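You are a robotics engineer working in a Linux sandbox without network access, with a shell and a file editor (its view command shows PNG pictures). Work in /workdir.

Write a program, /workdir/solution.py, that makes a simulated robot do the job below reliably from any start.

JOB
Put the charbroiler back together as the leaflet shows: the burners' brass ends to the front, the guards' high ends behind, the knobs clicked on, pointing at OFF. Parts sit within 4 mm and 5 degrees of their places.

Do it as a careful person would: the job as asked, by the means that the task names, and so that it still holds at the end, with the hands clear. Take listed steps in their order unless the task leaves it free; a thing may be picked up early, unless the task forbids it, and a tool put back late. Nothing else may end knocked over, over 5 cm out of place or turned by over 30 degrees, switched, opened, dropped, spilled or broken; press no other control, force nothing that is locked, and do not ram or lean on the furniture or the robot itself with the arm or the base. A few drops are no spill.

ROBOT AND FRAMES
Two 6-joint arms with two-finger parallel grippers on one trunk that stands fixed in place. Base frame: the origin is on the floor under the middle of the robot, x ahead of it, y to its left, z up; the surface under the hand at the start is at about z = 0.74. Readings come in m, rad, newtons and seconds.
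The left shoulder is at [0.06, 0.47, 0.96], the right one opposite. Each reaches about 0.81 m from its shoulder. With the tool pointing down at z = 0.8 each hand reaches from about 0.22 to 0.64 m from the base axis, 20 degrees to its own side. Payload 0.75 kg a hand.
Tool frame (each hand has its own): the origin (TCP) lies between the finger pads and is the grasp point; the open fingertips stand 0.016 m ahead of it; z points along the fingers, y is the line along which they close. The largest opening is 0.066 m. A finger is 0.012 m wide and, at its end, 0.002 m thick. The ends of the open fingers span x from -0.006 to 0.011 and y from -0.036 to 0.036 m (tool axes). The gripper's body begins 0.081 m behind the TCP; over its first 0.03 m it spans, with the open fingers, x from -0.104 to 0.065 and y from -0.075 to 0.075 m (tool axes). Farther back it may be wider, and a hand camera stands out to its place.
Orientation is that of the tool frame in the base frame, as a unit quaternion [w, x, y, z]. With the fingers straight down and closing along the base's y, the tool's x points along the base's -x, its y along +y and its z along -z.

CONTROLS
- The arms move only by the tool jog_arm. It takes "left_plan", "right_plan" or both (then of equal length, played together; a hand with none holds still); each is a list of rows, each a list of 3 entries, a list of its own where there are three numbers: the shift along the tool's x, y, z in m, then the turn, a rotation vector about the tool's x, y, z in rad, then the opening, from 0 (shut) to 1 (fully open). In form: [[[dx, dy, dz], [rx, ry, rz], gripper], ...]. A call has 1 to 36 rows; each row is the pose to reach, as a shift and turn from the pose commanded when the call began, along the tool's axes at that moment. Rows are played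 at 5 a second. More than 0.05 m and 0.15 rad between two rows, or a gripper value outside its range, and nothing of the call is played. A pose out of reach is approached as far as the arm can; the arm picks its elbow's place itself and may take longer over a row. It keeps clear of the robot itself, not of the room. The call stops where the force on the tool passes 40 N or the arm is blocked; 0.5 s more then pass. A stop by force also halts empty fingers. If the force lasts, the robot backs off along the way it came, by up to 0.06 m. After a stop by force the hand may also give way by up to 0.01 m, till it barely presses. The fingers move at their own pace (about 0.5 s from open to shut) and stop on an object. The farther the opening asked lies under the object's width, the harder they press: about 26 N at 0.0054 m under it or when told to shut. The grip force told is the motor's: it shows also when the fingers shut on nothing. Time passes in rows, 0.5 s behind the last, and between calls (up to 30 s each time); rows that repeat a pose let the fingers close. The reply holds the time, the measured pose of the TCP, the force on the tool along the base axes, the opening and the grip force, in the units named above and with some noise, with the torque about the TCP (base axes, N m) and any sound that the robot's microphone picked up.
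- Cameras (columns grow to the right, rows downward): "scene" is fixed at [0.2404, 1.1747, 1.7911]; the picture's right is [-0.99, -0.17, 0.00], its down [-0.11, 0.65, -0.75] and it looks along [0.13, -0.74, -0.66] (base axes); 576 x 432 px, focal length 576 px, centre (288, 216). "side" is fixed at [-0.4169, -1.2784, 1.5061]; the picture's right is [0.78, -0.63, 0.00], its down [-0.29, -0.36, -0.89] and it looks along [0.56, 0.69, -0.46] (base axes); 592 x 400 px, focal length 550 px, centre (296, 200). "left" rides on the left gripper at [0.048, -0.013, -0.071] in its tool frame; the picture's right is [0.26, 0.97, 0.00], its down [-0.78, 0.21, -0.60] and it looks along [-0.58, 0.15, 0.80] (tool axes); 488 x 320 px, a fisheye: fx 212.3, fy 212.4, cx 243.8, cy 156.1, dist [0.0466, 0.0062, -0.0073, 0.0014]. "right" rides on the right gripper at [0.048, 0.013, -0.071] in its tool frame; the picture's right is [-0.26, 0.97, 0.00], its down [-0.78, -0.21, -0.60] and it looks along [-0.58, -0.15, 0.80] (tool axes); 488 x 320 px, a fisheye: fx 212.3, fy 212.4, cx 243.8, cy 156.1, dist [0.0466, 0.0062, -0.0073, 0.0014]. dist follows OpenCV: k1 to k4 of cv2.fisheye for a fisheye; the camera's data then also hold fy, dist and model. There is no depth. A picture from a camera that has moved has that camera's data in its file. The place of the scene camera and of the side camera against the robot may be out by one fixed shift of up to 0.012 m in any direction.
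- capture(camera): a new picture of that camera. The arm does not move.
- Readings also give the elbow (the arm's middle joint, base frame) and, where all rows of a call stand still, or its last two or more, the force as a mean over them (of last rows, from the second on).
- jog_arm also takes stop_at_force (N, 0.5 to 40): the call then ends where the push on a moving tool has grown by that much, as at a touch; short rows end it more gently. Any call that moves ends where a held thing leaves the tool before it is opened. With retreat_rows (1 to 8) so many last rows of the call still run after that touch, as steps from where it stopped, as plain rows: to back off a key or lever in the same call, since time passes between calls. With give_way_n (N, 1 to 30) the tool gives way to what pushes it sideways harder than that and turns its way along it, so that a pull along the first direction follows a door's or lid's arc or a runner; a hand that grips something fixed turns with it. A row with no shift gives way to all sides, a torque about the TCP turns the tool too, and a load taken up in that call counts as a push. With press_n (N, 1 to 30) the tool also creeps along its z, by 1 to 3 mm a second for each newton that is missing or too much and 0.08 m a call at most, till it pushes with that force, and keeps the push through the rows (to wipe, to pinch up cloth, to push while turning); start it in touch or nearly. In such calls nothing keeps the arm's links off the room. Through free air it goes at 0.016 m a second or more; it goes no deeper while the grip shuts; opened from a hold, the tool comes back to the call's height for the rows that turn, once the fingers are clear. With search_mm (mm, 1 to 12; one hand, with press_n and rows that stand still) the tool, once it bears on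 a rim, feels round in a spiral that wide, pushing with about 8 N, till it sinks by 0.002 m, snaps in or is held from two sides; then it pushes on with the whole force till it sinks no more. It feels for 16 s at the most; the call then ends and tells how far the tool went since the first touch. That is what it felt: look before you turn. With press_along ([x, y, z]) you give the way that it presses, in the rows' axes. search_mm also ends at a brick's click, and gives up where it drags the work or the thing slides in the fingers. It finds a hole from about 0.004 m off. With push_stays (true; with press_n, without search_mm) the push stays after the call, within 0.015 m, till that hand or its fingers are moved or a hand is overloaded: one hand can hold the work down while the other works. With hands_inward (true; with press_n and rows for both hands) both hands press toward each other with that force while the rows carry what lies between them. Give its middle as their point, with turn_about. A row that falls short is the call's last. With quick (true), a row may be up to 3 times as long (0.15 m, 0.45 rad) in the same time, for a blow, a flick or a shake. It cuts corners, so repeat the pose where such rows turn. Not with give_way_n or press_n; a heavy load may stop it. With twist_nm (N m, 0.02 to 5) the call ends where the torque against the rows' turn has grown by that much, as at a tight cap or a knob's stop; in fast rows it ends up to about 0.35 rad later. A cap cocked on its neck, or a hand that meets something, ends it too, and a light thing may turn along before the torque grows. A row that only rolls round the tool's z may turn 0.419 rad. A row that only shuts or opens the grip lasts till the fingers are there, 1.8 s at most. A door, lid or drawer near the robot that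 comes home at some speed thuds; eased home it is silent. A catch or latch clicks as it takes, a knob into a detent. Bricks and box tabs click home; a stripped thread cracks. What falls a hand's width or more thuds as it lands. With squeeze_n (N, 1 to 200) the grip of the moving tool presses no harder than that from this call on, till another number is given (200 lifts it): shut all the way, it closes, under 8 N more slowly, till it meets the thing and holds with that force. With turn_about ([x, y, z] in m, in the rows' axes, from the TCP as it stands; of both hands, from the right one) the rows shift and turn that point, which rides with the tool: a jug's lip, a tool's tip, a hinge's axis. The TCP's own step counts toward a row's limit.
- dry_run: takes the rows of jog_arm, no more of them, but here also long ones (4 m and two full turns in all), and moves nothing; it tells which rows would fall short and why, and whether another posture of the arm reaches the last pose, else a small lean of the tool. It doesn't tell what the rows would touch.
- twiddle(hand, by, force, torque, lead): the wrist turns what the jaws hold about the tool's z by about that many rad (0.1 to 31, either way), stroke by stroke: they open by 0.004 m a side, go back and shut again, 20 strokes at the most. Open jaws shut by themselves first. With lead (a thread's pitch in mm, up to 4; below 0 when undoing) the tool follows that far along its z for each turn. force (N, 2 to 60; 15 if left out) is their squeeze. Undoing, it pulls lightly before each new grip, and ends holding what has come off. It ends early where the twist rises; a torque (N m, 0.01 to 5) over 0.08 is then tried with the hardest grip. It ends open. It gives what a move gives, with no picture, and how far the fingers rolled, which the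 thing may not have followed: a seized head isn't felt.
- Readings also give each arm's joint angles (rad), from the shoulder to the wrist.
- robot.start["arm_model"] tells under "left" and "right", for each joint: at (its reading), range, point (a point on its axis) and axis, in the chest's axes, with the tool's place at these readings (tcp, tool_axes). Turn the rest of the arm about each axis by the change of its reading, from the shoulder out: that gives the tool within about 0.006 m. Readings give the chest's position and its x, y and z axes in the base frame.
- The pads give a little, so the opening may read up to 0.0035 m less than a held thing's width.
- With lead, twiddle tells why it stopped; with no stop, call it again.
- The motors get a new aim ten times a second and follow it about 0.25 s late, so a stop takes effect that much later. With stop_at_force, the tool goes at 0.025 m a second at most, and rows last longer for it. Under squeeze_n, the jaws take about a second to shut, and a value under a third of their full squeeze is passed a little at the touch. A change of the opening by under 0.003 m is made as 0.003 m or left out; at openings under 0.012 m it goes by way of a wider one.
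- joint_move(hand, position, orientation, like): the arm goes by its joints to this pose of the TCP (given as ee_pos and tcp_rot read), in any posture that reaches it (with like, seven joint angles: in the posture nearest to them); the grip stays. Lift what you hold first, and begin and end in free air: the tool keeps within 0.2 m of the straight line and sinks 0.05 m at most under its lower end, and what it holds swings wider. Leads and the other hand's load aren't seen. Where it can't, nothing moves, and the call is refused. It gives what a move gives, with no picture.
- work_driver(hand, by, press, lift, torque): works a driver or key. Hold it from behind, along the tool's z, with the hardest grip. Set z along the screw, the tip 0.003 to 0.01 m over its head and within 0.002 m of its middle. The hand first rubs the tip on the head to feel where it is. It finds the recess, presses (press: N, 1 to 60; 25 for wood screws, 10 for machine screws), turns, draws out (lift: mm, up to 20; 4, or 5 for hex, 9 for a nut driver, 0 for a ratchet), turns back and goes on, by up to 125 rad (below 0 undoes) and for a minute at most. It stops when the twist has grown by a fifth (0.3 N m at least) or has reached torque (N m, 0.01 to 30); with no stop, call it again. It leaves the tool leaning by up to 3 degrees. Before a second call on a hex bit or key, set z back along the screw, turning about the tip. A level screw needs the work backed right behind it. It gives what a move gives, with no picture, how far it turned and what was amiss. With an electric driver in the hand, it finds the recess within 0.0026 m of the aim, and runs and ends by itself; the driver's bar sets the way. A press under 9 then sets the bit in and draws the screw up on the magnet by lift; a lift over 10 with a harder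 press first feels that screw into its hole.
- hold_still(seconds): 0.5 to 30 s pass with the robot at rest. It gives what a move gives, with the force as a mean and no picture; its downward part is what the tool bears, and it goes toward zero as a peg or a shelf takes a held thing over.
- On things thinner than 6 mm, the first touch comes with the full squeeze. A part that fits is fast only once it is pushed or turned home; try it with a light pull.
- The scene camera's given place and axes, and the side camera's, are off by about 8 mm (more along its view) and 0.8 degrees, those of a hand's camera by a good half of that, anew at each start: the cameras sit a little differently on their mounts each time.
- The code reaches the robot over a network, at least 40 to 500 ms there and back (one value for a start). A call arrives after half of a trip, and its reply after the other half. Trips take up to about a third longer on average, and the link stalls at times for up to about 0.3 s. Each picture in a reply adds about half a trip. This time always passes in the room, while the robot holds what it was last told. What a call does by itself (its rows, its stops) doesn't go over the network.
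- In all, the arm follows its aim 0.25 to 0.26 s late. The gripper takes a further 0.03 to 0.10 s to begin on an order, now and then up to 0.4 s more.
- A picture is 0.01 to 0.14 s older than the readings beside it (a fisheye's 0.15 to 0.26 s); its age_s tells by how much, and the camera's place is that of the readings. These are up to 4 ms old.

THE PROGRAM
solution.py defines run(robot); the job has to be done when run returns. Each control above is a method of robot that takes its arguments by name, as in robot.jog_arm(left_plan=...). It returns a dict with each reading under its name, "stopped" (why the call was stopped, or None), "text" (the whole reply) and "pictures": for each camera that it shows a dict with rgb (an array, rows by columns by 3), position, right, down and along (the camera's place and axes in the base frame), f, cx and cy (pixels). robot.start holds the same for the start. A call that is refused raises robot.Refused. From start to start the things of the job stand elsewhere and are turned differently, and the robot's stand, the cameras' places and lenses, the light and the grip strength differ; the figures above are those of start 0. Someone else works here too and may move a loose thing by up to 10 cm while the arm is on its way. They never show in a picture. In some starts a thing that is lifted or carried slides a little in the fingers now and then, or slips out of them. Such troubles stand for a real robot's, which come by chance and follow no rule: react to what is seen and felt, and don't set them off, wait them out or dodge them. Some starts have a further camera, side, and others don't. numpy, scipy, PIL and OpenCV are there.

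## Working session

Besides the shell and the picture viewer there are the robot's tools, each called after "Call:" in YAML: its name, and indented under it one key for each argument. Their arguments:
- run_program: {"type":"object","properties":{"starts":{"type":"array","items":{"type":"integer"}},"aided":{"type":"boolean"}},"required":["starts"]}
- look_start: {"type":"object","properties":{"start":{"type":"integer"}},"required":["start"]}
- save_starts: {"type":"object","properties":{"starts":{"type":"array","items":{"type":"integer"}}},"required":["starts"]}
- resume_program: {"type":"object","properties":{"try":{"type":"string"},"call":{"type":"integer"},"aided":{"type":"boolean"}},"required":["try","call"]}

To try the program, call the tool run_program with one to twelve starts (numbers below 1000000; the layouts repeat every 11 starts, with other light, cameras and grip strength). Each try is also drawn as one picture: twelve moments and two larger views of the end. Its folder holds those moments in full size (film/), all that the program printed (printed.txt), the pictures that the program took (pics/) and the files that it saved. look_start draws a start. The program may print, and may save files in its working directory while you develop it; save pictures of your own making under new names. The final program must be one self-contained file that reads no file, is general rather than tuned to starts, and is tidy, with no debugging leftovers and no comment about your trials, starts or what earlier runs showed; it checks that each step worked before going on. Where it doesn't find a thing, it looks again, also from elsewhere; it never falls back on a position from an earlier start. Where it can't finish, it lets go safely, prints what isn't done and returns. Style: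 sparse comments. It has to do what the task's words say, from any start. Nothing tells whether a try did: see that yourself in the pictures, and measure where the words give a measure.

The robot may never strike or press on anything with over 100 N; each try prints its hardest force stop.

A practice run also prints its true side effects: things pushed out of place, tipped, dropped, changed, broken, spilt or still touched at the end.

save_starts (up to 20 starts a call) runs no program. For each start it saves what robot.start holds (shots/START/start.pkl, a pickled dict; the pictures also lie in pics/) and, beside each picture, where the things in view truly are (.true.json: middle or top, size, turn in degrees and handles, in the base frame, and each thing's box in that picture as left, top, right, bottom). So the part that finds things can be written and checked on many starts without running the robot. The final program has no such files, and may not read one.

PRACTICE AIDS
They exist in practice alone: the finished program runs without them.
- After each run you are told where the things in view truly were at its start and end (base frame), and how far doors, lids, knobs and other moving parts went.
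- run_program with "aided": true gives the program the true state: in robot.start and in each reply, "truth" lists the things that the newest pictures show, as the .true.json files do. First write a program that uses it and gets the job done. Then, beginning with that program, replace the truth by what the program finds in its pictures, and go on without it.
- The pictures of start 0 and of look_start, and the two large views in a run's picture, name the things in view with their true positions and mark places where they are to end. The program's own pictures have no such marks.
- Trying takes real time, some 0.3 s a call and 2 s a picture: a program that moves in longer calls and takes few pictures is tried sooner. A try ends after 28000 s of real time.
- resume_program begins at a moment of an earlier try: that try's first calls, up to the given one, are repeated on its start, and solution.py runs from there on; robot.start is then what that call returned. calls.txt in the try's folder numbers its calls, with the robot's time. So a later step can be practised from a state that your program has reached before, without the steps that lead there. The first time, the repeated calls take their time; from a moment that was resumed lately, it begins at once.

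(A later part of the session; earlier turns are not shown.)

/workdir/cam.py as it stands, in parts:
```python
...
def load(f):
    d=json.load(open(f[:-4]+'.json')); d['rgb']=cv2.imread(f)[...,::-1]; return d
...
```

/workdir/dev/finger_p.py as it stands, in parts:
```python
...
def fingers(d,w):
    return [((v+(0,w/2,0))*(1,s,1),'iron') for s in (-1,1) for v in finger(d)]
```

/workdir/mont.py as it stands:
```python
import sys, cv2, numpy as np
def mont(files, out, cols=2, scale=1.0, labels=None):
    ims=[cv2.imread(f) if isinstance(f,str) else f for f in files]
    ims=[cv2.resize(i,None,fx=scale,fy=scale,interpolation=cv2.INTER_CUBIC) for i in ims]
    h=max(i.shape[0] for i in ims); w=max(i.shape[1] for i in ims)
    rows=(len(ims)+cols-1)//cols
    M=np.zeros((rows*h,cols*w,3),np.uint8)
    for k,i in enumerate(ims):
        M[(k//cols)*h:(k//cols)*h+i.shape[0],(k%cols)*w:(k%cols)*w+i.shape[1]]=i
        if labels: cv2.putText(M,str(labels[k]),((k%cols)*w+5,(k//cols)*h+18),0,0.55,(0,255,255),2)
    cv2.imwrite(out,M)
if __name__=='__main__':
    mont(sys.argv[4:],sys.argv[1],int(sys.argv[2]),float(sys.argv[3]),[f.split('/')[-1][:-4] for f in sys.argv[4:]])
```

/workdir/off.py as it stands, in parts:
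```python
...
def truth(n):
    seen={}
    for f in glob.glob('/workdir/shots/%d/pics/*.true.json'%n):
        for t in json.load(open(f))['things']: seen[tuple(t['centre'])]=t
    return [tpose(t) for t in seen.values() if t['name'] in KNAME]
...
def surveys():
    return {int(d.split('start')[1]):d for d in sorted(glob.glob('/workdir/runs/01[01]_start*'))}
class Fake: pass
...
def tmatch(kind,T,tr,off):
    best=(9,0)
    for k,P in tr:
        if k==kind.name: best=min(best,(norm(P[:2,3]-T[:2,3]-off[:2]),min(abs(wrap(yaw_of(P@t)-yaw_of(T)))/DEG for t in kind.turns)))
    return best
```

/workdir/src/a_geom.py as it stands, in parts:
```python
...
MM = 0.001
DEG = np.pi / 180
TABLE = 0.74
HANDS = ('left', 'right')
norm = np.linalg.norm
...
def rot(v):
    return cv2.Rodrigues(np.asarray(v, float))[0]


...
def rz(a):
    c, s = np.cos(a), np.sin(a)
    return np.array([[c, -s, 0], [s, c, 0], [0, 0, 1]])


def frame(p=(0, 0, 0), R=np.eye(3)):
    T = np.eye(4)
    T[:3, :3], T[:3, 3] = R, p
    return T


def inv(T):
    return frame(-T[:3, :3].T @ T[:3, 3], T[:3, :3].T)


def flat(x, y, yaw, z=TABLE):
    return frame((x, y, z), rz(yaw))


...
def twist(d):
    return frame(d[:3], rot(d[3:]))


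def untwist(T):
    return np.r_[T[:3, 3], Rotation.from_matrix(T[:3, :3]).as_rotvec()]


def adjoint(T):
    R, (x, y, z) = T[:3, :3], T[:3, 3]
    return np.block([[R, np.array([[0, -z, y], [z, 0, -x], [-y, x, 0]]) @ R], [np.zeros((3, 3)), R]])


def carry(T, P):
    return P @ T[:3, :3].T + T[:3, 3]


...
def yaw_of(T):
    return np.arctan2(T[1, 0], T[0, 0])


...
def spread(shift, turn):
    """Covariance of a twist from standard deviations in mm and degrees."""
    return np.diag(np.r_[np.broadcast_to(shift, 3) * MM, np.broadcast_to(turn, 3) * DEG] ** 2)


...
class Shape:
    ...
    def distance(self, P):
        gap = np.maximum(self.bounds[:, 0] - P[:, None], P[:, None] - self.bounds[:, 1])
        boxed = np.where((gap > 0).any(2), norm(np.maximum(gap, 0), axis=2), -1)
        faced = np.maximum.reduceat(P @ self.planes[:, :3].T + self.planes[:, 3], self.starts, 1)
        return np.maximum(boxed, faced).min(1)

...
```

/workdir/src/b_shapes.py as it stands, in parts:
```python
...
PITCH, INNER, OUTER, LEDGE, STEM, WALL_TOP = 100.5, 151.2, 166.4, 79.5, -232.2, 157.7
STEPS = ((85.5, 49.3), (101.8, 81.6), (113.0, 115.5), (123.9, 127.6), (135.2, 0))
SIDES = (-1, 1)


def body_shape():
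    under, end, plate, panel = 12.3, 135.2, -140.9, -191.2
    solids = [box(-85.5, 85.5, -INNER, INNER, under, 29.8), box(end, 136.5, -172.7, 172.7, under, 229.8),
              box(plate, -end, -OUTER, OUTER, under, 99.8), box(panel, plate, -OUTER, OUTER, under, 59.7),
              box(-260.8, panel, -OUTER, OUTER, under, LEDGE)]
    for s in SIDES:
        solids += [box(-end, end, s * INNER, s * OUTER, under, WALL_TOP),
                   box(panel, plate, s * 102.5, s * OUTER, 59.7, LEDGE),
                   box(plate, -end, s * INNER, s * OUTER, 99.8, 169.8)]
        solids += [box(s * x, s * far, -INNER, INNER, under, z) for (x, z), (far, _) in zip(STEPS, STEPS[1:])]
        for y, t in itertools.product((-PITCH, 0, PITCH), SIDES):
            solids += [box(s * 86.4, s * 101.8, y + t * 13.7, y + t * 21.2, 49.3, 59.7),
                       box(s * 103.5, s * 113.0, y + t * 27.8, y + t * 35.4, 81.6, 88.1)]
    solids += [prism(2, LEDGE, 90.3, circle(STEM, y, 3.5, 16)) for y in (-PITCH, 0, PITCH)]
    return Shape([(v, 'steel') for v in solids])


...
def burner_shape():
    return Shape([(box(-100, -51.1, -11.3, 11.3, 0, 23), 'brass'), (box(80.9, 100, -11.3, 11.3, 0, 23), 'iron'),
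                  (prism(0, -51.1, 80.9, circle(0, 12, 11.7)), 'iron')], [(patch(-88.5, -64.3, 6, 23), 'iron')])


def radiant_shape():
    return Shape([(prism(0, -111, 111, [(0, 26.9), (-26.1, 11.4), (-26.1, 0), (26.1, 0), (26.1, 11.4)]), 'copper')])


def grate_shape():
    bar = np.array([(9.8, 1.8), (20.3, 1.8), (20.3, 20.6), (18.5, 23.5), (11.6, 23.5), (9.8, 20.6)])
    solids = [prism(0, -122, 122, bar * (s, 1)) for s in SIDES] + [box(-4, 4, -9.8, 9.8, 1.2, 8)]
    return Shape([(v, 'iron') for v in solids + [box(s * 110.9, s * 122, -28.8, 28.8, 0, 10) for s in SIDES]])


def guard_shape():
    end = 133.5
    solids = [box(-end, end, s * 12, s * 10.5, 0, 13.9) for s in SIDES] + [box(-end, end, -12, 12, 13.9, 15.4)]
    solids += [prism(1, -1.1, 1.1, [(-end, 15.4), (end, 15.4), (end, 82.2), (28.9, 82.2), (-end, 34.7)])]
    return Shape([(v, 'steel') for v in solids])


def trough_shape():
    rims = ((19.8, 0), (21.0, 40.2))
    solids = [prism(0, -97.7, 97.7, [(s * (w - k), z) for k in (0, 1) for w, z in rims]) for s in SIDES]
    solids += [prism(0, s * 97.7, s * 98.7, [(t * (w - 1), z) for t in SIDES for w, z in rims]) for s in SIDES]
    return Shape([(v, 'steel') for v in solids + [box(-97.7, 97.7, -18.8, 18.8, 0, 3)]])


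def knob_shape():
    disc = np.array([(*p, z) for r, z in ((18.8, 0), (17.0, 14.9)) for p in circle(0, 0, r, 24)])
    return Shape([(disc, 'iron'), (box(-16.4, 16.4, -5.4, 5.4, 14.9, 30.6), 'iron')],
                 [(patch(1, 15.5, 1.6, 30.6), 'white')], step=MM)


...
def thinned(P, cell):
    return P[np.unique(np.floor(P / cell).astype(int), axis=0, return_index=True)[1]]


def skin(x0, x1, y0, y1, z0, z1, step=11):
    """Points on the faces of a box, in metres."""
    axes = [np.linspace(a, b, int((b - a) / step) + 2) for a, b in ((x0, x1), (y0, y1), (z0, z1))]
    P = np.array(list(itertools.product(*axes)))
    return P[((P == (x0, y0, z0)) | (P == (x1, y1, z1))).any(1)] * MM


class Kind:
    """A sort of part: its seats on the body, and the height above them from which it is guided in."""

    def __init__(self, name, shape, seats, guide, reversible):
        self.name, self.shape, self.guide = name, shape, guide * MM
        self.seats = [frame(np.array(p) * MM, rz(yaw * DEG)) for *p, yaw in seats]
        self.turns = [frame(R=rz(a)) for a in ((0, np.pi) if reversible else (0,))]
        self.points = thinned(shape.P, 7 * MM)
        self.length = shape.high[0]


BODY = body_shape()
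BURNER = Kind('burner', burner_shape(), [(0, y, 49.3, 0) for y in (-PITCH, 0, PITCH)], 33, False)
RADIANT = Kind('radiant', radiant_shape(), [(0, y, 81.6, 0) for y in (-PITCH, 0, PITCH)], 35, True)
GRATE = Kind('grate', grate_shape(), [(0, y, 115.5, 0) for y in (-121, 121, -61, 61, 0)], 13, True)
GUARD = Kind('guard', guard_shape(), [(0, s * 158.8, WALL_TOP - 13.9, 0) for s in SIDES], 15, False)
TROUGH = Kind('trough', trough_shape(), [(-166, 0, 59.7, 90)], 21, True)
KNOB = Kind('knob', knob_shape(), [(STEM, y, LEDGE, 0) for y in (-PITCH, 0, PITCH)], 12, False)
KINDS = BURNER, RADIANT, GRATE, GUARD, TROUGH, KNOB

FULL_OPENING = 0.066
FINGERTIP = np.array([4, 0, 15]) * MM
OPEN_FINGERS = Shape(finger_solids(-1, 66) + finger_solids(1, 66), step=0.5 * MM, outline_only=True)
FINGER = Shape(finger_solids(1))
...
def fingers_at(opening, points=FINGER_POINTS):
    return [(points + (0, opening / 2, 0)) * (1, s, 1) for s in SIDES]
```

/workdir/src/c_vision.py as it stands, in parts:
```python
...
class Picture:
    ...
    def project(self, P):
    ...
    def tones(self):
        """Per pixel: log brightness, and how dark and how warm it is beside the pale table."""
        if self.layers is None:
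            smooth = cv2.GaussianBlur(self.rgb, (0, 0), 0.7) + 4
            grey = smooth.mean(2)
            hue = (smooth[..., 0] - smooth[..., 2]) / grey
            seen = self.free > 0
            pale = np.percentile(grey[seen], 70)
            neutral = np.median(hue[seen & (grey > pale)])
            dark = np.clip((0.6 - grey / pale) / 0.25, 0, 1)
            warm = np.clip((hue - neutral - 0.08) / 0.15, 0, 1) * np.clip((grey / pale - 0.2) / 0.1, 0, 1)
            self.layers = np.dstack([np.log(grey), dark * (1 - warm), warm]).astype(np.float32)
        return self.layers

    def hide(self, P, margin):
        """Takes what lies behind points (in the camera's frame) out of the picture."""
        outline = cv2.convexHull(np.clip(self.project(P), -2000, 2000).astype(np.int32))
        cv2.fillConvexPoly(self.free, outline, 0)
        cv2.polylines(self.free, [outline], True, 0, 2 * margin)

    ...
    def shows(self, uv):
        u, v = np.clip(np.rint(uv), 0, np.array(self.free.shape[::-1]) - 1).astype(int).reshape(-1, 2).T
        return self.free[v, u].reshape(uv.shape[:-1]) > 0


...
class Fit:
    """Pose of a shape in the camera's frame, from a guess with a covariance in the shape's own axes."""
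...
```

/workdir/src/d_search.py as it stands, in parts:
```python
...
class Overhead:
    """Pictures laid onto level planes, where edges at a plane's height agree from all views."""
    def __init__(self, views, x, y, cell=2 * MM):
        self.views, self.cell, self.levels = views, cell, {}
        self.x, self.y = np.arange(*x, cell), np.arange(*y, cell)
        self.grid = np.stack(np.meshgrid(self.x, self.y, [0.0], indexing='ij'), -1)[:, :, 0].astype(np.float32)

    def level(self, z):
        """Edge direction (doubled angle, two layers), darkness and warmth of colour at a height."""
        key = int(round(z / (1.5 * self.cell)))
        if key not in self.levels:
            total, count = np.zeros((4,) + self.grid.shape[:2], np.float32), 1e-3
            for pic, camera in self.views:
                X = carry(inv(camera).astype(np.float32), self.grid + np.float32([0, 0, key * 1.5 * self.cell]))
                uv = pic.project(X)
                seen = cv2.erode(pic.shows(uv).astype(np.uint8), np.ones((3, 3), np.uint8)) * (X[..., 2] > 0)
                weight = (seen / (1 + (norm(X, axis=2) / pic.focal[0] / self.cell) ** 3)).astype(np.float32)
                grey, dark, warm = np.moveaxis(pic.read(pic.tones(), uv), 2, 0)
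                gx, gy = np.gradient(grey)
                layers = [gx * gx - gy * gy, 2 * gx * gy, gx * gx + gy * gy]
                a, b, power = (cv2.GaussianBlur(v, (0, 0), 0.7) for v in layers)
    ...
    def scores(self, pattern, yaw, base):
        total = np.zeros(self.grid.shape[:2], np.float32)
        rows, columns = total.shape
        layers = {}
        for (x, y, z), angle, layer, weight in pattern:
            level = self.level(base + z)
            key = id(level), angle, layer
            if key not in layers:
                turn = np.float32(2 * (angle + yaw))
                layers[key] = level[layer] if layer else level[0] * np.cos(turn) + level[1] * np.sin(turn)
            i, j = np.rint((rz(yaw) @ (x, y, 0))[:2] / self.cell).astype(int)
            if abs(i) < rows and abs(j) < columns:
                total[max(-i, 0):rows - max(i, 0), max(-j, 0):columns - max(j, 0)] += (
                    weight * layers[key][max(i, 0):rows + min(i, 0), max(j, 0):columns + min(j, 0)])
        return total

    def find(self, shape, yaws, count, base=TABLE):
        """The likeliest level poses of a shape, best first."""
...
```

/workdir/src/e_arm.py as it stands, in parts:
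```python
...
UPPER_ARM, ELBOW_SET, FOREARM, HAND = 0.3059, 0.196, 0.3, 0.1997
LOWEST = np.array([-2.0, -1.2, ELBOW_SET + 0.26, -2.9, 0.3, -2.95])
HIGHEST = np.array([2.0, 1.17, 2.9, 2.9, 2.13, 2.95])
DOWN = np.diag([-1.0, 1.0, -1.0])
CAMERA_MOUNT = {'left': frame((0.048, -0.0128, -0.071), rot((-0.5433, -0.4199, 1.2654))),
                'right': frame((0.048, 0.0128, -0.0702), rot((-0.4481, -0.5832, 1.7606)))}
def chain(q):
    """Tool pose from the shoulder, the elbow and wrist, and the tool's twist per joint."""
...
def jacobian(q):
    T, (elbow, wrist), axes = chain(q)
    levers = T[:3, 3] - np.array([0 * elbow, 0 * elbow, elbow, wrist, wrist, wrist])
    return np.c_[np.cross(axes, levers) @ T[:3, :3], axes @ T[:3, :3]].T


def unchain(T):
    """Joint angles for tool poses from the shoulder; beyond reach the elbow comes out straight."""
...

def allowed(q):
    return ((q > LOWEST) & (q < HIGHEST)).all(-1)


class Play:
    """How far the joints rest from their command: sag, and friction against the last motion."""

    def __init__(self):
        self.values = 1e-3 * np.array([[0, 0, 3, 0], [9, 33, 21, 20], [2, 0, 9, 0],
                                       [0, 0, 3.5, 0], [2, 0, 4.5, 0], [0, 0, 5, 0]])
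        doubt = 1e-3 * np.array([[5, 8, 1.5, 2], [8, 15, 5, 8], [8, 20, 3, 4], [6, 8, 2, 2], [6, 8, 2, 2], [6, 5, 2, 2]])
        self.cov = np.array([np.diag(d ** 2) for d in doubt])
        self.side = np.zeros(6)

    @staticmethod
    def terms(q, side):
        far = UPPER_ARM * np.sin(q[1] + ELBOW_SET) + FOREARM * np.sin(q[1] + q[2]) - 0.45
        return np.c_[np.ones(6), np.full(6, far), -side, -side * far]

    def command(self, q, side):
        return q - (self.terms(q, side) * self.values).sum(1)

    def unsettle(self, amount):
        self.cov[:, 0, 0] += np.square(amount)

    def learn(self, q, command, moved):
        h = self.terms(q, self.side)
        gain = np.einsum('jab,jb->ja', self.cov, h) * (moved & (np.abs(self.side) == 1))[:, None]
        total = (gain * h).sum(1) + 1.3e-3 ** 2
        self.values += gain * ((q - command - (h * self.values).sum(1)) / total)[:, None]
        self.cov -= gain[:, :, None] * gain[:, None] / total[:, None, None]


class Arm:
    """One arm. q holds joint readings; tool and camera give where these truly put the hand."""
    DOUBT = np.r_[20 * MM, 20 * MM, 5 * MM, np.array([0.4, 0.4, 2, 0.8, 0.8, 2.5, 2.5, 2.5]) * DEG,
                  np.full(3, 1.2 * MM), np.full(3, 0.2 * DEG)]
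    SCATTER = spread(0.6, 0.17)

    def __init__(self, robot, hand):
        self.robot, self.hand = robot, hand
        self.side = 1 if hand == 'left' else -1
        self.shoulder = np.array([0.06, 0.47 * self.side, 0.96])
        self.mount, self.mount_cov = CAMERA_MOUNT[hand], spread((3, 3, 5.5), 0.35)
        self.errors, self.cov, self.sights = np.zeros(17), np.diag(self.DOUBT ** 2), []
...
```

Call:
run_program:
  starts: [10]

```text
start 10: the program ran to its end; ended at 8 s after 15 calls; force stops 0; side effects: none; picture: runs/012_start10/film.png
truly, at the start (base frame, m): tube burner middle [0.253, 0.328, 0.752], turned 21.0 degrees; flame radiant middle [0.476, 0.312, 0.753], turned -5.0 degrees; tube burner middle [0.33, 0.31, 0.752], turned 0.0 degrees; flame radiant middle [0.565, 0.293, 0.753], turned 4.0 degrees; tube burner middle [0.395, 0.317, 0.752], turned 9.0 degrees; flame radiant middle [0.661, 0.279, 0.753], turned 1.0 degrees; cast iron grate middle [0.231, -0.341, 0.752], turned 10.0 degrees; cast iron grate middle [0.361, -0.356, 0.752], turned 8.0 degrees; cast iron grate middle [0.483, -0.349, 0.752], turned -2.0 degrees; cast iron grate middle [0.56, -0.36, 0.752], turned 0.0 degrees; cast iron grate middle [0.745, -0.377, 0.752], turned 53.0 degrees; splash guard middle [0.384, 0.483, 0.781], turned -92.0 degrees; splash guard middle [0.501, 0.576, 0.781], turned -92.0 degrees; grease trough middle [0.528, -0.652, 0.76], turned -165.0 degrees; gas knob middle [0.297, -0.572, 0.755], turned -158.0 degrees; gas knob middle [0.384, -0.552, 0.755], turned -92.0 degrees
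truly, at the end (base frame, m): tube burner middle [0.253, 0.328, 0.752], turned 21.0 degrees; flame radiant middle [0.476, 0.312, 0.753], turned -5.0 degrees; tube burner middle [0.33, 0.31, 0.752], turned 0.0 degrees; flame radiant middle [0.565, 0.293, 0.753], turned 4.0 degrees; tube burner middle [0.395, 0.317, 0.752], turned 9.0 degrees; flame radiant middle [0.661, 0.279, 0.753], turned 1.0 degrees; cast iron grate middle [0.231, -0.341, 0.752], turned 10.0 degrees; cast iron grate middle [0.361, -0.356, 0.752], turned 8.0 degrees; cast iron grate middle [0.483, -0.349, 0.752], turned -2.0 degrees; cast iron grate middle [0.56, -0.36, 0.752], turned 0.0 degrees; cast iron grate middle [0.745, -0.377, 0.752], turned 53.0 degrees; splash guard middle [0.384, 0.483, 0.781], turned -92.0 degrees; splash guard middle [0.501, 0.576, 0.781], turned -92.0 degrees; grease trough middle [0.528, -0.652, 0.76], turned -165.0 degrees; gas knob middle [0.297, -0.572, 0.755], turned -158.0 degrees; gas knob middle [0.384, -0.552, 0.755], turned -92.0 degrees
urned by [0.0, 0.524, 0.0] rad about the base axes)
90 0.23 right hand would fall short: row 3, 4, 5, 6, 7 (row 3: the arm would meet the robot's body; short by 0.011 m and 0.0 rad; no clear posture reaches the last pose from here; it does with the tool turned by [0.0, 0.262, 0.0] rad about the base axes)
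90 0.245 right hand would fall short: row 7 (row 7: the arm would meet the robot's body; short by 0.005 m and 0.0 rad; no clear posture reaches the last pose from here; it does with the tool turned by [0.0, 0.262, 0.0] rad about the base axes)
[ 0.6  -0.34  2.31  0.    1.19 -0.97] [0.6, -0.337, 0.0, 2.311, 0.0, 1.189, -0.969]
-90 0.2 right hand would fall short: row 2, 3, 4, 5, 6, 7 (row 2: the arm would meet the robot's body; short by 0.034 m and 0.0 rad; no clear posture reaches the last pose from here)
-90 0.215 right hand would fall short: row 2, 3, 4, 5, 6, 7 (row 2: the arm would meet the robot's body; short by 0.025 m and 0.0 rad; no clear posture reaches the last pose from here; it does with the tool turned by [0.0, 0.524, 0.0] rad about the base axes)
-90 0.23 right hand would fall short: row 3, 4, 5, 6, 7 (row 3: the arm would meet the robot's body; short by 0.013 m and 0.0 rad; no clear posture reaches the last pose from here; it does with the tool turned by [-0.192, 0.192, 0.0] rad about the base axes)
-90 0.245 right hand would fall short: row 7 (row 7: the arm would meet the robot's body; short by 0.005 m and 0.0 rad; no clear posture reaches the last pose from here; it does with the tool turned by [-0.192, 0.192, 0.0] rad about the base axes)
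[ 0.6  -0.34  2.31  0.    1.19  0.59] [0.6, -0.337, 0.0, 2.311, 0.002, 1.189, 0.59]
0 0.2 right hand would fall short: row 4, 5, 6, 7 (row 4: the arm would meet the robot's body; short by 0.006 m and 0.0 rad; no clear posture reaches the last pose from here; it does with the tool turned by [0.0, 0.262, 0.0] rad about the base axes)
0 0.215 right hand would fall short: row 7 (row 7: the arm would meet the robot's body; short by 0.008 m and 0.0 rad; no clear posture reaches the last pose from here; it does with the tool turned by [0.0, 0.262, 0.0] rad about the base axes)
0 0.23 right hand would fall short: row 7 (row 7: the arm would meet the robot's body; short by 0.008 m and 0.0 rad; no clear posture reaches the last pose from here; it does with the tool turned by [-0.192, 0.192, 0.0] rad about the base axes)
0 0.245 every row is in reach
{'stopped': None, 'every row is in reach': '', 'pictures': {}}
```

```bash
cd /workdir
python - <<'E'
s=open('src/e_arm.py').read()
a=s.index('class Play:')
s=s[:a]+'''class Play:
    """How far the joints rest from their command: sag, and friction against the last motion."""
    JERK = np.array([1.2, 2, 2.7, 3.3, 3, 3.2]) * 1e-3

    def __init__(self):
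        self.values = 1e-3 * np.array([[0, 0, 2.5, 0], [14, 33, 19, 20], [-3, -10, 9, 0],
                                       [0, 0, 3, 0], [5, 0, 4.5, 0], [0, 0, 3, 0]])
        doubt = 1e-3 * np.array([[2, 3, 1, 2], [8, 15, 4, 8], [6, 15, 2.5, 4], [3, 3, 1, 1], [5, 6, 1, 1], [3, 3, 1, 1]])
        self.cov = np.array([np.diag(d ** 2) for d in doubt])
        self.side = np.zeros(6)

    @staticmethod
    def terms(q, side):
        far = UPPER_ARM * np.sin(q[1] + ELBOW_SET) + FOREARM * np.sin(q[1] + q[2]) - 0.45
        return np.c_[np.ones(6), np.full(6, far), -side, -side * far]

    def command(self, q, side):
        return q - (self.terms(q, side) * self.values).sum(1)

    def unsettle(self, milliradians):
        self.cov[:, 0, 0] += np.square(1e-3 * np.asarray(milliradians))

    def learn(self, q, command, moved):
        h = self.terms(q, self.side)
        gain = np.einsum('jab,jb->ja', self.cov, h) * (moved & (np.abs(self.side) == 1))[:, None]
        total = (gain * h).sum(1) + self.JERK ** 2
        self.values += gain * ((q - command - (h * self.values).sum(1)) / total)[:, None]
        self.cov -= gain[:, :, None] * gain[:, None] / total[:, None, None]


class Halted(Exception):
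    """A step did not go as planned."""


class Arm:
    """One arm. q holds joint readings; tool and camera give where these truly put the hand."""
    DOUBT = np.r_[25 * MM, 25 * MM, 5 * MM, np.array([0.4, 0.4, 2, 0.8, 0.8, 2.5, 2.5, 2.5]) * DEG,
                  np.full(3, 1.2 * MM), np.full(3, 0.2 * DEG)]
    SCATTER = spread(0.6, 0.17)
    SUBSETS = np.array(list(itertools.product((False, True), repeat=6)))

    def __init__(self, robot, hand):
        self.robot, self.hand = robot, hand
        self.side = 1 if hand == 'left' else -1
        self.shoulder = np.array([0.06, 0.47 * self.side, 0.96])
        self.mount = CAMERA_MOUNT[hand]
        self.errors, self.cov, self.sights = np.zeros(17), np.diag(self.DOUBT ** 2), []
        self.local = np.zeros(6)
        self.play = Play()
        self.part = self.held = None
        self.read(robot.start)
        self.grip = 1.0
        self.command, self.adrift = self.reading, True

    def read(self, reply):
        value = lambda name: np.array(reply[f'{self.hand}_{name}'], float)
        turn = Rotation.from_quat(np.roll(value('tcp_rot'), -1)).as_matrix()
        self.reading, self.angles = frame(value('ee_pos') - self.shoulder, turn), value('joint angles')
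        q = self.angles[[0, 1, 3, 4, 5, 6]] * (-self.side, 1, 1, -self.side, 1, -self.side)
        J, miss = jacobian(q)[:3], (inv(chain(q)[0]) @ self.reading)[:3, 3]
        self.q = q + J.T @ np.linalg.solve(J @ J.T + 0.1 * np.eye(3), miss)
        self.opening = float(value('gripper_width'))
        if self.part:
            self.part.pose = self.tool() @ self.held

    # where the hand truly is

    def base(self, errors):
        return frame(self.shoulder + errors[:3], rot((errors[3], errors[4], 0)))

    def modelled(self, q, errors):
        return self.base(errors) @ chain(q + errors[5:11])[0] @ self.mount @ twist(errors[11:])

    def slopes(self, q, errors):
        camera = self.modelled(q, errors)
        from_base = adjoint(inv(camera) @ self.base(errors))[:, :5]
        return np.c_[from_base, adjoint(inv(self.mount)) @ jacobian(q + errors[5:11]), np.eye(6)]

    def camera(self, q=None):
        return self.modelled(self.q if q is None else q, self.errors) @ twist(self.local)

    def tool(self, q=None):
        return self.camera(q) @ inv(self.mount)

    def joints(self, tools):
        end = self.mount @ twist(self.errors[11:]) @ twist(self.local) @ inv(self.mount)
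        return unchain(inv(self.base(self.errors)) @ tools @ inv(end)) - self.errors[5:11]

    def forearm(self, q):
        elbow, wrist = carry(self.base(self.errors), chain(q + self.errors[5:11])[1])
        return np.linspace(elbow, wrist, 9)

    def camera_cov(self):
        H = self.slopes(self.q, self.errors)
        return H @ self.cov @ H.T + self.SCATTER

    def calibrate(self, camera, info):
        """Takes in where a picture of the body has shown the camera to be."""
        noise = np.linalg.inv(info + np.linalg.inv(spread(100, 30)))
        self.sights.append((self.q, camera, np.linalg.inv(noise + self.SCATTER)))
        for _ in range(3 if len(self.sights) < 4 else 1):
            H, g = np.diag(self.DOUBT ** -2), -self.errors / self.DOUBT ** 2
            for q, seen, weight in self.sights:
                miss, J = untwist(inv(self.modelled(q, self.errors)) @ seen), self.slopes(q, self.errors)
                trust = 1 / (1 + miss @ weight @ miss / 25) if len(self.sights) > 3 else 1
                H, g = H + trust * J.T @ weight @ J, g + trust * J.T @ weight @ miss
            self.cov = np.linalg.inv(H)
            self.errors = self.errors + self.cov @ g
        self.local = 0.8 * self.SCATTER @ weight @ untwist(inv(self.modelled(self.q, self.errors)) @ camera)

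    # moving

    def anchor(self):
        """In free air, makes the commanded pose known again."""
        if self.adrift:
            goal = chain(np.clip(self.play.command(self.q, np.zeros(6)), LOWEST, HIGHEST))[0]
            turn = np.roll(Rotation.from_matrix(goal[:3, :3]).as_quat(), 1)
            try:
                reply = self.robot.joint_move(hand=self.hand, position=(goal[:3, 3] + self.shoulder).tolist(),
                                              orientation=turn.tolist(), like=self.angles.tolist())
            except self.robot.Refused:
                return
            self.read(reply)
            self.command, self.adrift = goal, bool(reply['stopped'])
            self.play.side = np.zeros(6)
            self.play.unsettle([3, 8, 8, 3, 3, 3])

    def send(self, poses, **options):
        steps = [untwist(inv(self.command) @ T).tolist() for T in poses]
        reply = self.robot.jog_arm(**{self.hand + '_plan': [[s[:3], s[3:], self.grip] for s in steps]}, **options)
        self.command = poses[-1]
        self.read(reply)
        short = any(words in reply['text'] for words in ('out of reach', "robot's body", 'short by'))
        if reply['stopped'] or short or options:
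            self.command, self.adrift = chain(self.play.command(self.q, np.zeros(6)))[0], True
            self.play.side = np.zeros(6)
            self.play.unsettle([5, 15, 10, 5, 5, 5])
        if short or reply['stopped'] and not options:
            raise Halted(f"the {self.hand} arm was stopped: {reply['stopped'] or 'out of reach'}")
        return reply

    def set_fingers(self, opening):
        self.grip = float(np.clip(opening / FULL_OPENING, 0, 1))
        self.send([self.command] * 3)

    @staticmethod
    def stride(a, b):
        """Length of a move, with turns counted as the way of a point 0.31 m out."""
        twists = np.array([jacobian(q) @ (b - a) for q in (a, (a + b) / 2, b)])
        return max(norm(twists[:, :3], axis=1).max(), 0.31 * norm(twists[:, 3:], axis=1).max(), 0.2 * np.abs(b - a).max())

    def move(self, path, pace=FAST, rest=0, free=True):
        """Takes the joints through the given angles; in free air the arm learns its play from that."""
        last, q, side = unchain(self.command), self.q, self.play.side
        rows, travel = [], 0.0
        for goal in path:
            step = goal - q
            turned = np.clip(side + step / 1e-3, -1, 1)
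            parts = int(np.ceil(self.stride(q, goal) / pace - 0.1)) or 1
            shares = np.arange(0 if pace < FAST and np.abs(turned - side)[:3].max() > 1 else 1, parts + 1) / parts
            for share in shares:
                command = np.where(step == 0, last, self.play.command(q + step * share, turned))
                command[2] = max(command[2], ELBOW_SET + 0.15)
                count = int(self.stride(last, command) / (45 * MM)) + 1
                rows += [chain(last + (command - last) * k / count)[0] for k in range(1, count + 1)]
                last = command
            q, side, travel = goal, turned, travel + norm(step)
        rows += rows[-1:] * rest
        self.play.side = side
        self.play.unsettle(np.array([0.5, 1.5, 1.5, 1, 1.2, 0.7]) * (0.5 + 3 * min(travel, 1.5)))
        self.local = self.local * np.exp(-travel ** 2)
        for first in range(0, len(rows), 36):
            self.send(rows[first:first + 36])
        if free:
            self.play.learn(self.q, last, np.abs(step) > 1.5e-3)

    def trimmed(self, goal, point, upright):
        """Joint angles toward a tool pose; a joint stays put where moving it would do more harm than good."""
        wanted = self.joints(goal)
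        if not allowed(wanted, 0.1):
            raise Halted(f'the {self.hand} arm cannot reach')
        step = wanted - self.q
        A = np.array([1, 1, upright, 0.04, 0.04, 0.1])[:, None] * adjoint(inv(frame(point)) @ goal) @ jacobian(wanted)
        best, least = self.q, np.inf
        for moving in self.SUBSETS:
            B = A[:, moving]
            change = np.zeros(6)
            change[moving] = step[moving] + np.linalg.solve(B.T @ B + 4e-4 * np.eye(moving.sum()), B.T @ A @ (step * ~moving))
            jerk = self.play.JERK * np.where(change * self.play.side > 0, 0.8, 1.1) * moving
            cost = norm(A @ (change - step)) ** 2 + norm(A * jerk) ** 2 + 4e-4 * norm(change - step) ** 2
            if cost < least:
                best, least = self.q + change, cost
        return best

    def creep(self, goal, point=None, upright=1.0, rest=0, free=True):
        """A short exact move that brings a point of the hand or its load to where the goal has it."""
        q = self.trimmed(goal, goal[:3, 3] if point is None else point, upright)
        if (q != self.q).any():
            self.move([q], SLOW, rest, free)
'''
s=s.replace('''def allowed(q):
    return ((q > LOWEST) & (q < HIGHEST)).all(-1)''','''def allowed(q, slack=0.0):
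    return ((q > LOWEST - slack) & (q < HIGHEST + slack)).all(-1)''')
s=s.replace("LOWEST = np.array([-2.0, -1.2, ELBOW_SET + 0.26, -2.9, 0.3, -2.95])\nHIGHEST = np.array([2.0, 1.17, 2.9, 2.9, 2.13, 2.95])\n",
"LOWEST = np.array([-2.0, -1.1, ELBOW_SET + 0.3, -2.8, 0.38, -2.85])\nHIGHEST = np.array([2.0, 1.12, 2.8, 2.8, 2.05, 2.85])\nFAST, SLOW = 35 * MM, 8 * MM\n")
open('src/e_arm.py','w').write(s)
E
python - <<'E'
import pickle
st=pickle.load(open('/workdir/shots/0/start.pkl','rb'))
for j in st['arm_model']['right']['joints'] if 'joints' in st['arm_model']['right'] else st['arm_model']['right'].items(): print(j)
E
grep -h "out of reach" -r runs/*/printed.txt | head -3; python - <<'E'
import pickle
st,log=pickle.load(open('/workdir/runs/004_start0/log.pkl','rb'))
for e in log:
    if e[0]=='go' and 'out of reach' in e[4]['text']: print(e[4]['text'][:400], e[4]['stopped']); break
E
```

```text
('at', [0.6901, 0.05376, 0.0, 1.44112, -0.00017, 1.65789, 0.68766])
('range', [[-3.05433, 3.05433], [-1.81514, 1.22173], [0.0, 0.0], [0.03491, 3.10669], [-3.05433, 3.05433], [-1.8326, 2.19911], [-3.05433, 3.05433]])
('point', [[0.06, -0.47, -0.048], [0.06, -0.47, 0.0], [0.06, -0.47, 0.0], [0.1183, -0.4219, 0.2964], [0.2721, -0.2949, 0.3115], [0.349, -0.2315, 0.3191], [0.3481, -0.2322, 0.2144]])
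('axis', [[0.0, 0.0, 1.0], [-0.6366, 0.7712, 0.0], [0.0, 0.0, 0.0], [-0.6366, 0.7712, 0.0], [0.769, 0.6347, 0.0758], [-0.6366, 0.7712, -0.0001], [-0.0086, -0.0073, -0.9999]])
('slides', [False, False, False, False, False, False, False])
('tcp', [0.3473, -0.2329, 0.1194])
('tool_axes', [[-1.0, -0.0015, 0.0078], [-0.0016, 1.0, -0.0073], [-0.0078, -0.0073, -0.9999]])
time_s: 43.0
left_ee_pos: [0.7146, 0.3534, 0.8265]
left_tcp_rot: [0.36, 0.074, 0.929, -0.051]
left_wrist_force: [-1.8, 2.9, -4.8]
left_moment: [-0.67, 0.14, 0.38]
left_gripper_width: 0.066
left_gripper_force: 0.0
left_joint angles: [0.164, 0.848, 0.0, 1.206, -3.03, -0.346, 3.058]
left_elbow: [0.321, 0.4271, 1.114]
left hand out of reach, approached as far as the arm can: row 2 (row 2: joint 4, 6 a None
```

```bash
cd /workdir && python - <<'E'
s=open('src/b_shapes.py').read()
a=s.index('class Kind:'); b=s.index('FULL_OPENING')
s=s[:a]+'''class Kind:
    """A sort of part. From guide above its seat it is guided in; tilts are how far it may be rolled
    when it is taken or put; shelf is where it can be left on the body's ledge for the other hand."""

    def __init__(self, name, shape, seats, guide, reversible, tilts, shelf):
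        self.name, self.shape, self.guide, self.shelf = name, shape, guide * MM, shelf * MM
        self.seats = [frame(np.array(p) * MM, rz(yaw * DEG)) for *p, yaw in seats]
        self.turns = [frame(R=rz(a)) for a in ((0, np.pi) if reversible else (0,))]
        self.tilts = sorted({s * t * DEG for s in SIDES for t in tilts})
        self.points = thinned(shape.P, 7 * MM)


ROWS = -PITCH, 0, PITCH
BODY = body_shape()
BURNER = Kind('burner', burner_shape(), [(0, y, 49.3, 0) for y in ROWS], 33, False, (0,), -210)
RADIANT = Kind('radiant', radiant_shape(), [(0, y, 81.6, 0) for y in ROWS], 35, True, (0, 4, 7), -196)
GRATE = Kind('grate', grate_shape(), [(0, y, 115.5, 0) for y in (-121, 121, -61, 61, 0)], 13, True, (0, 7, 12), -196)
GUARD = Kind('guard', guard_shape(), [(0, s * 158.8, WALL_TOP - 13.9, 0) for s in SIDES], 27, False, (0,), -210)
TROUGH = Kind('trough', trough_shape(), [(-166, 0, 59.7, 90)], 21, True, (0, 6, 11, 17), -204)
KNOB = Kind('knob', knob_shape(), [(STEM, y, LEDGE, 0) for y in ROWS], 12, False, (0,), -222)
KINDS = BURNER, RADIANT, GRATE, GUARD, TROUGH, KNOB

'''+s[b:]
s=s.replace("ROWS = -PITCH, 0, PITCH\nBODY","BODY").replace("SIDES = (-1, 1)\n","SIDES, ROWS = (-1, 1), (-PITCH, 0, PITCH)\n").replace("product((-PITCH, 0, PITCH), SIDES)","product(ROWS, SIDES)").replace("for y in (-PITCH, 0, PITCH)]","for y in ROWS]")
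s=s.replace("FULL_OPENING = 0.066","""BODY_BLOCKS = [skin(-261, -141, -167, 167, 0, 80, 40), skin(-141, 136, -167, 167, 0, 158, 40),
               skin(135, 137, -173, 173, 0, 230, 40)]

FULL_OPENING = 0.066""")
open('src/b_shapes.py','w').write(s)
s=open('src/c_vision.py').read()
s=s.replace("""            self.layers = np.dstack(""","""            warm = np.maximum(warm, np.clip((grey - 240) / 12, 0, 1))
            self.layers = np.dstack(""")
open('src/c_vision.py','w').write(s)
s=open('src/d_search.py').read()
s=s.replace("""        self.grid = np.stack(np.meshgrid(self.x, self.y, [0.0], indexing='ij'), -1)[:, :, 0].astype(np.float32)
""","""        self.grid = np.stack(np.meshgrid(self.x, self.y, [0.0], indexing='ij'), -1)[:, :, 0].astype(np.float32)
        self.open = np.ones(self.grid.shape[:2], np.uint8)

    def keep_to_table(self):
        _, _, dark, warm = self.level(TABLE)
        pale = cv2.morphologyEx((dark + warm < 0.3).astype(np.uint8), cv2.MORPH_OPEN, np.ones((5, 5), np.uint8))
        outlines = cv2.findContours(pale, cv2.RETR_EXTERNAL, cv2.CHAIN_APPROX_SIMPLE)[0]
        top = cv2.fillConvexPoly(0 * self.open, cv2.convexHull(max(outlines, key=cv2.contourArea)), 1)
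        self.open &= cv2.erode(top, np.ones((5, 5), np.uint8))

    def blank(self, P):
        cells = np.rint((P[:, 1::-1] - (self.y[0], self.x[0])) / self.cell).astype(np.int32)
        cv2.fillConvexPoly(self.open, cv2.convexHull(cells), 0)
        cv2.polylines(self.open, [cv2.convexHull(cells)], True, 0, 3)
""")
s=s.replace("""                layers[key] = level[layer] if layer else level[0] * np.cos(turn) + level[1] * np.sin(turn)
""","""                layers[key] = self.open * (level[layer] if layer else level[0] * np.cos(turn) + level[1] * np.sin(turn))
""")
open('src/d_search.py','w').write(s)
E
cat > src/f_bench.py <<'E'


# ---------------------------------------------------------------- what is known of the bench

class Part:
    def __init__(self, kind, pose):
        self.kind, self.pose = kind, pose
        self.seat = None
        self.level = True

    def points(self):
        return carry(self.pose, self.kind.points)


class View:
    def __init__(self, pic, arm):
        self.pic, self.camera, self.cov = pic, arm.camera(), arm.camera_cov()


def levelled(T, z):
    return flat(T[0, 3], T[1, 3], yaw_of(T), z)


class Bench:
    def __init__(self, robot):
        self.robot = robot
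        self.arms = [Arm(robot, hand) for hand in HANDS]
        self.body, self.parts = None, []
        self.far = {}

    def solids(self, skip=None):
        return [(BODY, self.body)] + [(part.kind.shape, part.pose) for part in self.parts if part is not skip]

    def gap(self, P, skip=None, reach=30 * MM):
        """Least distance of points from the body and the parts, up to reach."""
        least, low, high = reach, P.min(0), P.max(0)
        for shape, pose in self.solids(skip):
            corners = carry(pose, shape.corners)
            if (corners.min(0) < high + least).all() and (corners.max(0) > low - least).all():
                Q = carry(inv(pose), P)
                Q = Q[((Q > shape.low - abs(least)) & (Q < shape.high + abs(least))).all(1)]
                if len(Q):
                    least = min(least, shape.distance(Q).min())
        return least

    # single pictures

    def capture(self, camera):
        return Picture(self.robot.capture(camera=camera)['pictures'][camera])

    def fit(self, view, shape, pose, cov, skip=None, **options):
        into = inv(view.camera)
        A = adjoint(inv(into @ pose))
        others = [(s, into @ T) for s, T in self.solids(skip) if s is not shape or shape is not BODY]
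        return Fit(view.pic, shape, into @ pose, cov + A @ view.cov @ A.T, others, **options)

    def sight(self, arm, fit, pose, freedom=np.zeros((6, 6))):
        """Calibrates an arm from a thing whose pose is known but for some freedom."""
        A = adjoint(inv(fit.pose))
        info = fit.info @ np.linalg.inv(np.eye(6) + freedom @ fit.info)
        arm.calibrate(pose @ inv(fit.pose), A.T @ info @ A)

    def hide_fingers(self, pic, arm):
        for P in fingers_at(arm.opening):
            pic.hide(carry(inv(arm.mount), P), 3)

    def look(self, arm):
        pic = self.capture(arm.hand)
        self.hide_fingers(pic, arm)
        if arm.part:
            self.measure_load(arm, pic)
        fit = self.fit(View(pic, arm), BODY, self.body, np.zeros((6, 6)), tries=1500, runs=1)
        if fit.count > 80 and fit.support > 0.33:
            self.sight(arm, fit, self.body)
            if arm.part:
                arm.part.pose = arm.tool() @ arm.held
        return View(pic, arm)

    def measure_load(self, arm, pic):
        """Finds how the part lies in the fingers, between which it can slide and swing."""
        pads = adjoint(inv(arm.held) @ frame(FINGERTIP - (0, 0, 6 * MM)))
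        cov = pads @ spread((3, 0.4, 2), (0.8, 4, 0.4)) @ pads.T
        fit = Fit(pic, arm.part.kind.shape, inv(arm.mount) @ arm.held, cov)
        if fit.support > 0.3:
            arm.held = arm.mount @ fit.pose
            arm.part.pose = arm.tool() @ arm.held
        return fit

    def measure(self, part, arm, view, doubt):
        """Finds a resting part near where it is thought to be; False if it is not there."""
        kind = part.kind
        turns = {KNOB: np.arange(8) * np.pi / 4, GUARD: (0, np.pi)}.get(kind, (0,)) if part.seat is None else (0,)
        fits = [self.fit(view, kind.shape, part.pose @ frame(R=rz(a)), doubt, part) for a in turns]
        fit = max(fits, key=lambda f: f.merit)
        if fit.support < 0.4 or fit.count < 40:
            return False
        if part.level:
            height = part.pose[2, 3]
            self.sight(arm, fit, levelled(view.camera @ fit.pose, height), spread((100, 100, 0.7), (0.3, 0.3, 50)))
            part.pose = levelled(arm.camera() @ fit.pose, height)
        else:
            part.pose = view.camera @ fit.pose
        return True

    # the first survey

    def guess_body(self):
        """Poses of the body as the fixed cameras show it, likeliest first."""
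        found = []
        for camera in ('scene', 'side'):
            if camera in self.robot.start['pictures']:
                pic = self.capture(camera)
                overhead = Overhead([(pic, pic.pose)], (0.1, 0.95), (-0.55, 0.55), 3 * MM)
                for _, T in overhead.find(BODY, np.arange(-12, 13, 3) * DEG, 8):
                    fit = Fit(pic, BODY, inv(pic.pose) @ T, spread((7, 7, 15), (1, 1, 2.5)), tries=2000, runs=1)
                    found.append((fit.support, levelled(pic.pose @ fit.pose, TABLE)))
        return [T for _, T in sorted(found, key=lambda f: -f[0])]

    def find_mount(self, arm, pics):
        """The camera's place on the hand, from the outline of the open fingers."""
        A, nominal = adjoint(arm.mount), inv(arm.mount)
        fits = [Fit(pic, OPEN_FINGERS, nominal, A @ spread((3, 3, 5.5), 0.35) @ A.T, backlit=True) for pic in pics]
        arm.mount = inv(max(fits, key=lambda f: f.support).pose)

    def adopt(self, arm, shots):
        """Calibrates an arm from its first pictures; False if they do not show the body where it is thought to be."""
        now, good = arm.q, 0
        for k, (arm.q, pic) in enumerate(shots):
            arm.local = np.zeros(6)
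            fit = self.fit(View(pic, arm), BODY, self.body, np.zeros((6, 6)), tries=4000 if good else 20000, runs=3)
            if fit.count > (100 if good else 400) and fit.support > 0.37:
                self.sight(arm, fit, self.body)
                good += 1
        arm.q, arm.local = now, np.zeros(6)
        return good >= 3

    def views_of(self, arm, shots):
        now, views = arm.q, []
        for arm.q, pic in shots:
            views.append(View(pic, arm))
        arm.q = now
        return views

    def support(self, kind, pose, views):
        """How well pictures show a part at about a pose, and the pose that they show."""
        def seen(view):
            uv = view.pic.project(carry(inv(view.camera) @ pose, kind.points))
            shown = view.pic.shows(uv)
            return shown.mean() ** 2 * np.ptp(uv, axis=0).max() if shown.mean() > 0.4 else 0

        doubt = spread((8, 3, 0.5), (0.3, 0.3, 25 if kind is KNOB else 2))
        best = [view for view in sorted(views, key=seen)[-4:] if seen(view)]
        fits = [(view, self.fit(view, kind.shape, pose, doubt, tries=600, runs=1)) for view in best]
        fits = [(view, fit) for view, fit in fits if fit.count]
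        if not fits:
            return 0, pose
        moves = np.median([untwist(inv(pose) @ view.camera @ fit.pose) for view, fit in fits], axis=0)
        return np.mean([fit.support for _, fit in fits]), levelled(pose @ twist(moves), pose[2, 3])

    def missing(self, kind):
        return len(kind.seats) - sum(part.kind is kind for part in self.parts)

    def search_table(self, views, x=(0.12, 0.92), y=(-0.92, 0.88)):
        """Adds the parts that are not accounted for, as far as pictures show them on the table."""
        for view in views:
            for P in BODY_BLOCKS:
                view.pic.hide(carry(inv(view.camera) @ self.body, P), 2)
        overhead = Overhead([(view.pic, view.camera) for view in views], x, y, 2.5 * MM)
        overhead.keep_to_table()
        for kind, least in ((BURNER, 1.0), (GRATE, 0.6), (RADIANT, 0.55), (KNOB, 0.65), (TROUGH, 0.35), (GUARD, 0.35)):
            if not self.missing(kind):
                continue
            for part in self.parts:
                overhead.blank(part.points())
            yaws = np.arange(0, 360 / len(kind.turns), 45 if kind is KNOB else 4) * DEG
            rated = []
            for score, T in overhead.find(kind.shape, yaws, 2 * self.missing(kind) + 4):
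                support, T = self.support(kind, T, views) if score > least else (0, T)
                if support > 0.48:
                    rated.append((support + score / 2, Part(kind, T)))
            for _, part in sorted(rated, key=lambda r: -r[0]):
                if self.missing(kind) and self.gap(part.points()) > -2 * MM and self.apart(part):
                    self.parts.append(part)

    def apart(self, part):
        """Whether the part's outline from above is free of the others'."""
        outline = lambda p: cv2.convexHull((p.points()[:, :2] / MM).astype(np.float32))
        own = outline(part)
        return all(cv2.intersectConvexConvex(own, outline(other))[0] < 0.15 * cv2.contourArea(own)
                   for other in self.parts if other.pose[2, 3] < TABLE + 0.02)
E
cat > t.py <<'E'
exec(open('off.py').read())
import sys
out={}
for n in map(int,sys.argv[1:]):
    st,log=pickle.load(open(surveys()[n]+'/log.pkl','rb')); r=Fake(); r.start=st
    r.capture=lambda camera:{'pictures':{camera:[p for c,q,p in log if c==camera][0]}}
    t=time.time(); B=Bench(r); B.body=B.guess_body()[0]; V=[]
    for arm in B.arms:
        shots=[(q,Picture(p)) for c,q,p in log if c==arm.hand][1:]
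        B.find_mount(arm,[p for _,p in shots[:4]])
        for _,p in shots: B.hide_fingers(p,arm)
        ok=B.adopt(arm,shots); V+=B.views_of(arm,shots); assert ok
    t1=time.time(); B.search_table(V); tr=truth(n); off=-(B.arms[0].errors[:3]+B.arms[1].errors[:3])/2*(1,1,0)
    print(n,'%.0f+%.0fs'%(t1-t,time.time()-t1),len(B.parts),' '.join('%s(%.0f,%.0f)'%(p.kind.name[:2],m[0]*1e3,m[1]) for p in B.parts for m in [tmatch(p.kind,p.pose,tr,off)]),flush=True)
    pickle.dump((B.body,[(a.mount,a.errors,a.cov) for a in B.arms],[(p.kind.name,p.pose) for p in B.parts]),open('view/bench%d.pkl'%n,'wb'))
E
export OMP_NUM_THREADS=1 OPENBLAS_NUM_THREADS=1; python t.py 2 3 4 5 6 7 > /tmp/a.txt & python t.py 8 9 10 11 12 > /tmp/b.txt; wait; cat /tmp/a.txt /tmp/b.txt
```

```text
2 8+28s 17 bu(5,1) bu(6,1) bu(7,1) gr(7,1) gr(6,0) gr(8,1) gr(10,1) gr(10,2) ra(8,1) ra(9,1) ra(10,1) kn(10,2) kn(10,6) kn(154,18) tr(14,1) gu(10,1) gu(9,0)
3 6+29s 17 bu(2,0) bu(2,0) bu(2,0) gr(4,0) gr(3,0) gr(2,0) gr(1,0) gr(2,0) ra(2,0) ra(1,0) ra(1,0) kn(150,30) kn(4,2) kn(3,3) tr(2,0) gu(2,0) gu(3,1)
4 6+28s 17 bu(4,0) bu(6,1) bu(5,0) gr(6,0) gr(7,1) gr(7,1) gr(7,0) gr(9,0) ra(6,0) ra(6,1) ra(7,0) kn(5,180) kn(203,78) kn(7,155) tr(7,0) gu(5,0) gu(5,1)
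5 6+28s 17 bu(2,0) bu(1,0) bu(2,0) gr(3,0) gr(3,0) gr(3,0) gr(3,1) gr(3,0) ra(3,0) ra(3,0) ra(5,0) kn(5,1) kn(5,0) kn(138,141) tr(6,0) gu(4,0) gu(5,0)
6 7+30s 17 bu(7,0) bu(8,1) bu(7,0) gr(4,1) gr(4,0) gr(3,0) gr(5,0) gr(4,0) ra(7,0) ra(7,1) ra(7,1) kn(1,4) kn(90,17) kn(2,5) tr(3,0) gu(7,0) gu(8,0)
7 7+30s 17 bu(1,1) bu(1,0) bu(1,0) gr(2,0) gr(1,0) gr(2,0) gr(2,0) gr(2,0) ra(1,0) ra(1,0) ra(1,0) kn(2,8) kn(103,42) kn(2,2) tr(2,0) gu(1,1) gu(1,0)
8 9+29s 17 bu(7,0) bu(8,0) bu(8,1) gr(4,0) gr(4,1) gr(4,0) gr(4,1) gr(4,0) ra(7,0) ra(8,0) ra(7,0) kn(4,4) kn(84,174) kn(3,1) tr(4,0) gu(8,0) gu(9,0)
9 7+28s 17 bu(3,0) bu(2,0) bu(3,0) gr(2,0) gr(2,0) gr(3,1) gr(3,1) gr(3,0) ra(3,0) ra(4,0) ra(4,0) kn(1,1) kn(2,3) kn(174,90) tr(1,1) gu(3,0) gu(4,0)
10 6+30s 17 bu(4,0) bu(3,0) bu(3,0) gr(2,1) gr(4,0) gr(3,0) gr(3,0) gr(3,0) ra(5,0) ra(4,0) ra(5,0) kn(3,2) kn(1,15) kn(202,124) tr(1,0) gu(3,0) gu(4,0)
11 7+30s 16 bu(9,1) bu(9,0) bu(9,1) gr(2,1) gr(3,1) gr(4,0) gr(5,0) ra(10,0) ra(10,1) ra(10,0) kn(3,4) kn(150,45) kn(2,2) tr(5,1) gu(11,0) gu(12,1)
12 7+30s 17 bu(4,0) bu(3,0) bu(2,0) gr(6,1) gr(8,0) gr(8,1) gr(8,0) gr(9,1) ra(4,1) ra(5,1) ra(5,0) kn(8,4) kn(115,14) kn(8,10) tr(8,1) gu(3,1) gu(2,1)
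```

```bash
cd /workdir && wc -l src/*.py && ls view/bench* | wc -l
```

```text
  169 src/a_geom.py
  121 src/b_shapes.py
  215 src/c_vision.py
  101 src/d_search.py
  247 src/e_arm.py
  190 src/f_bench.py
 1043 total
11
```

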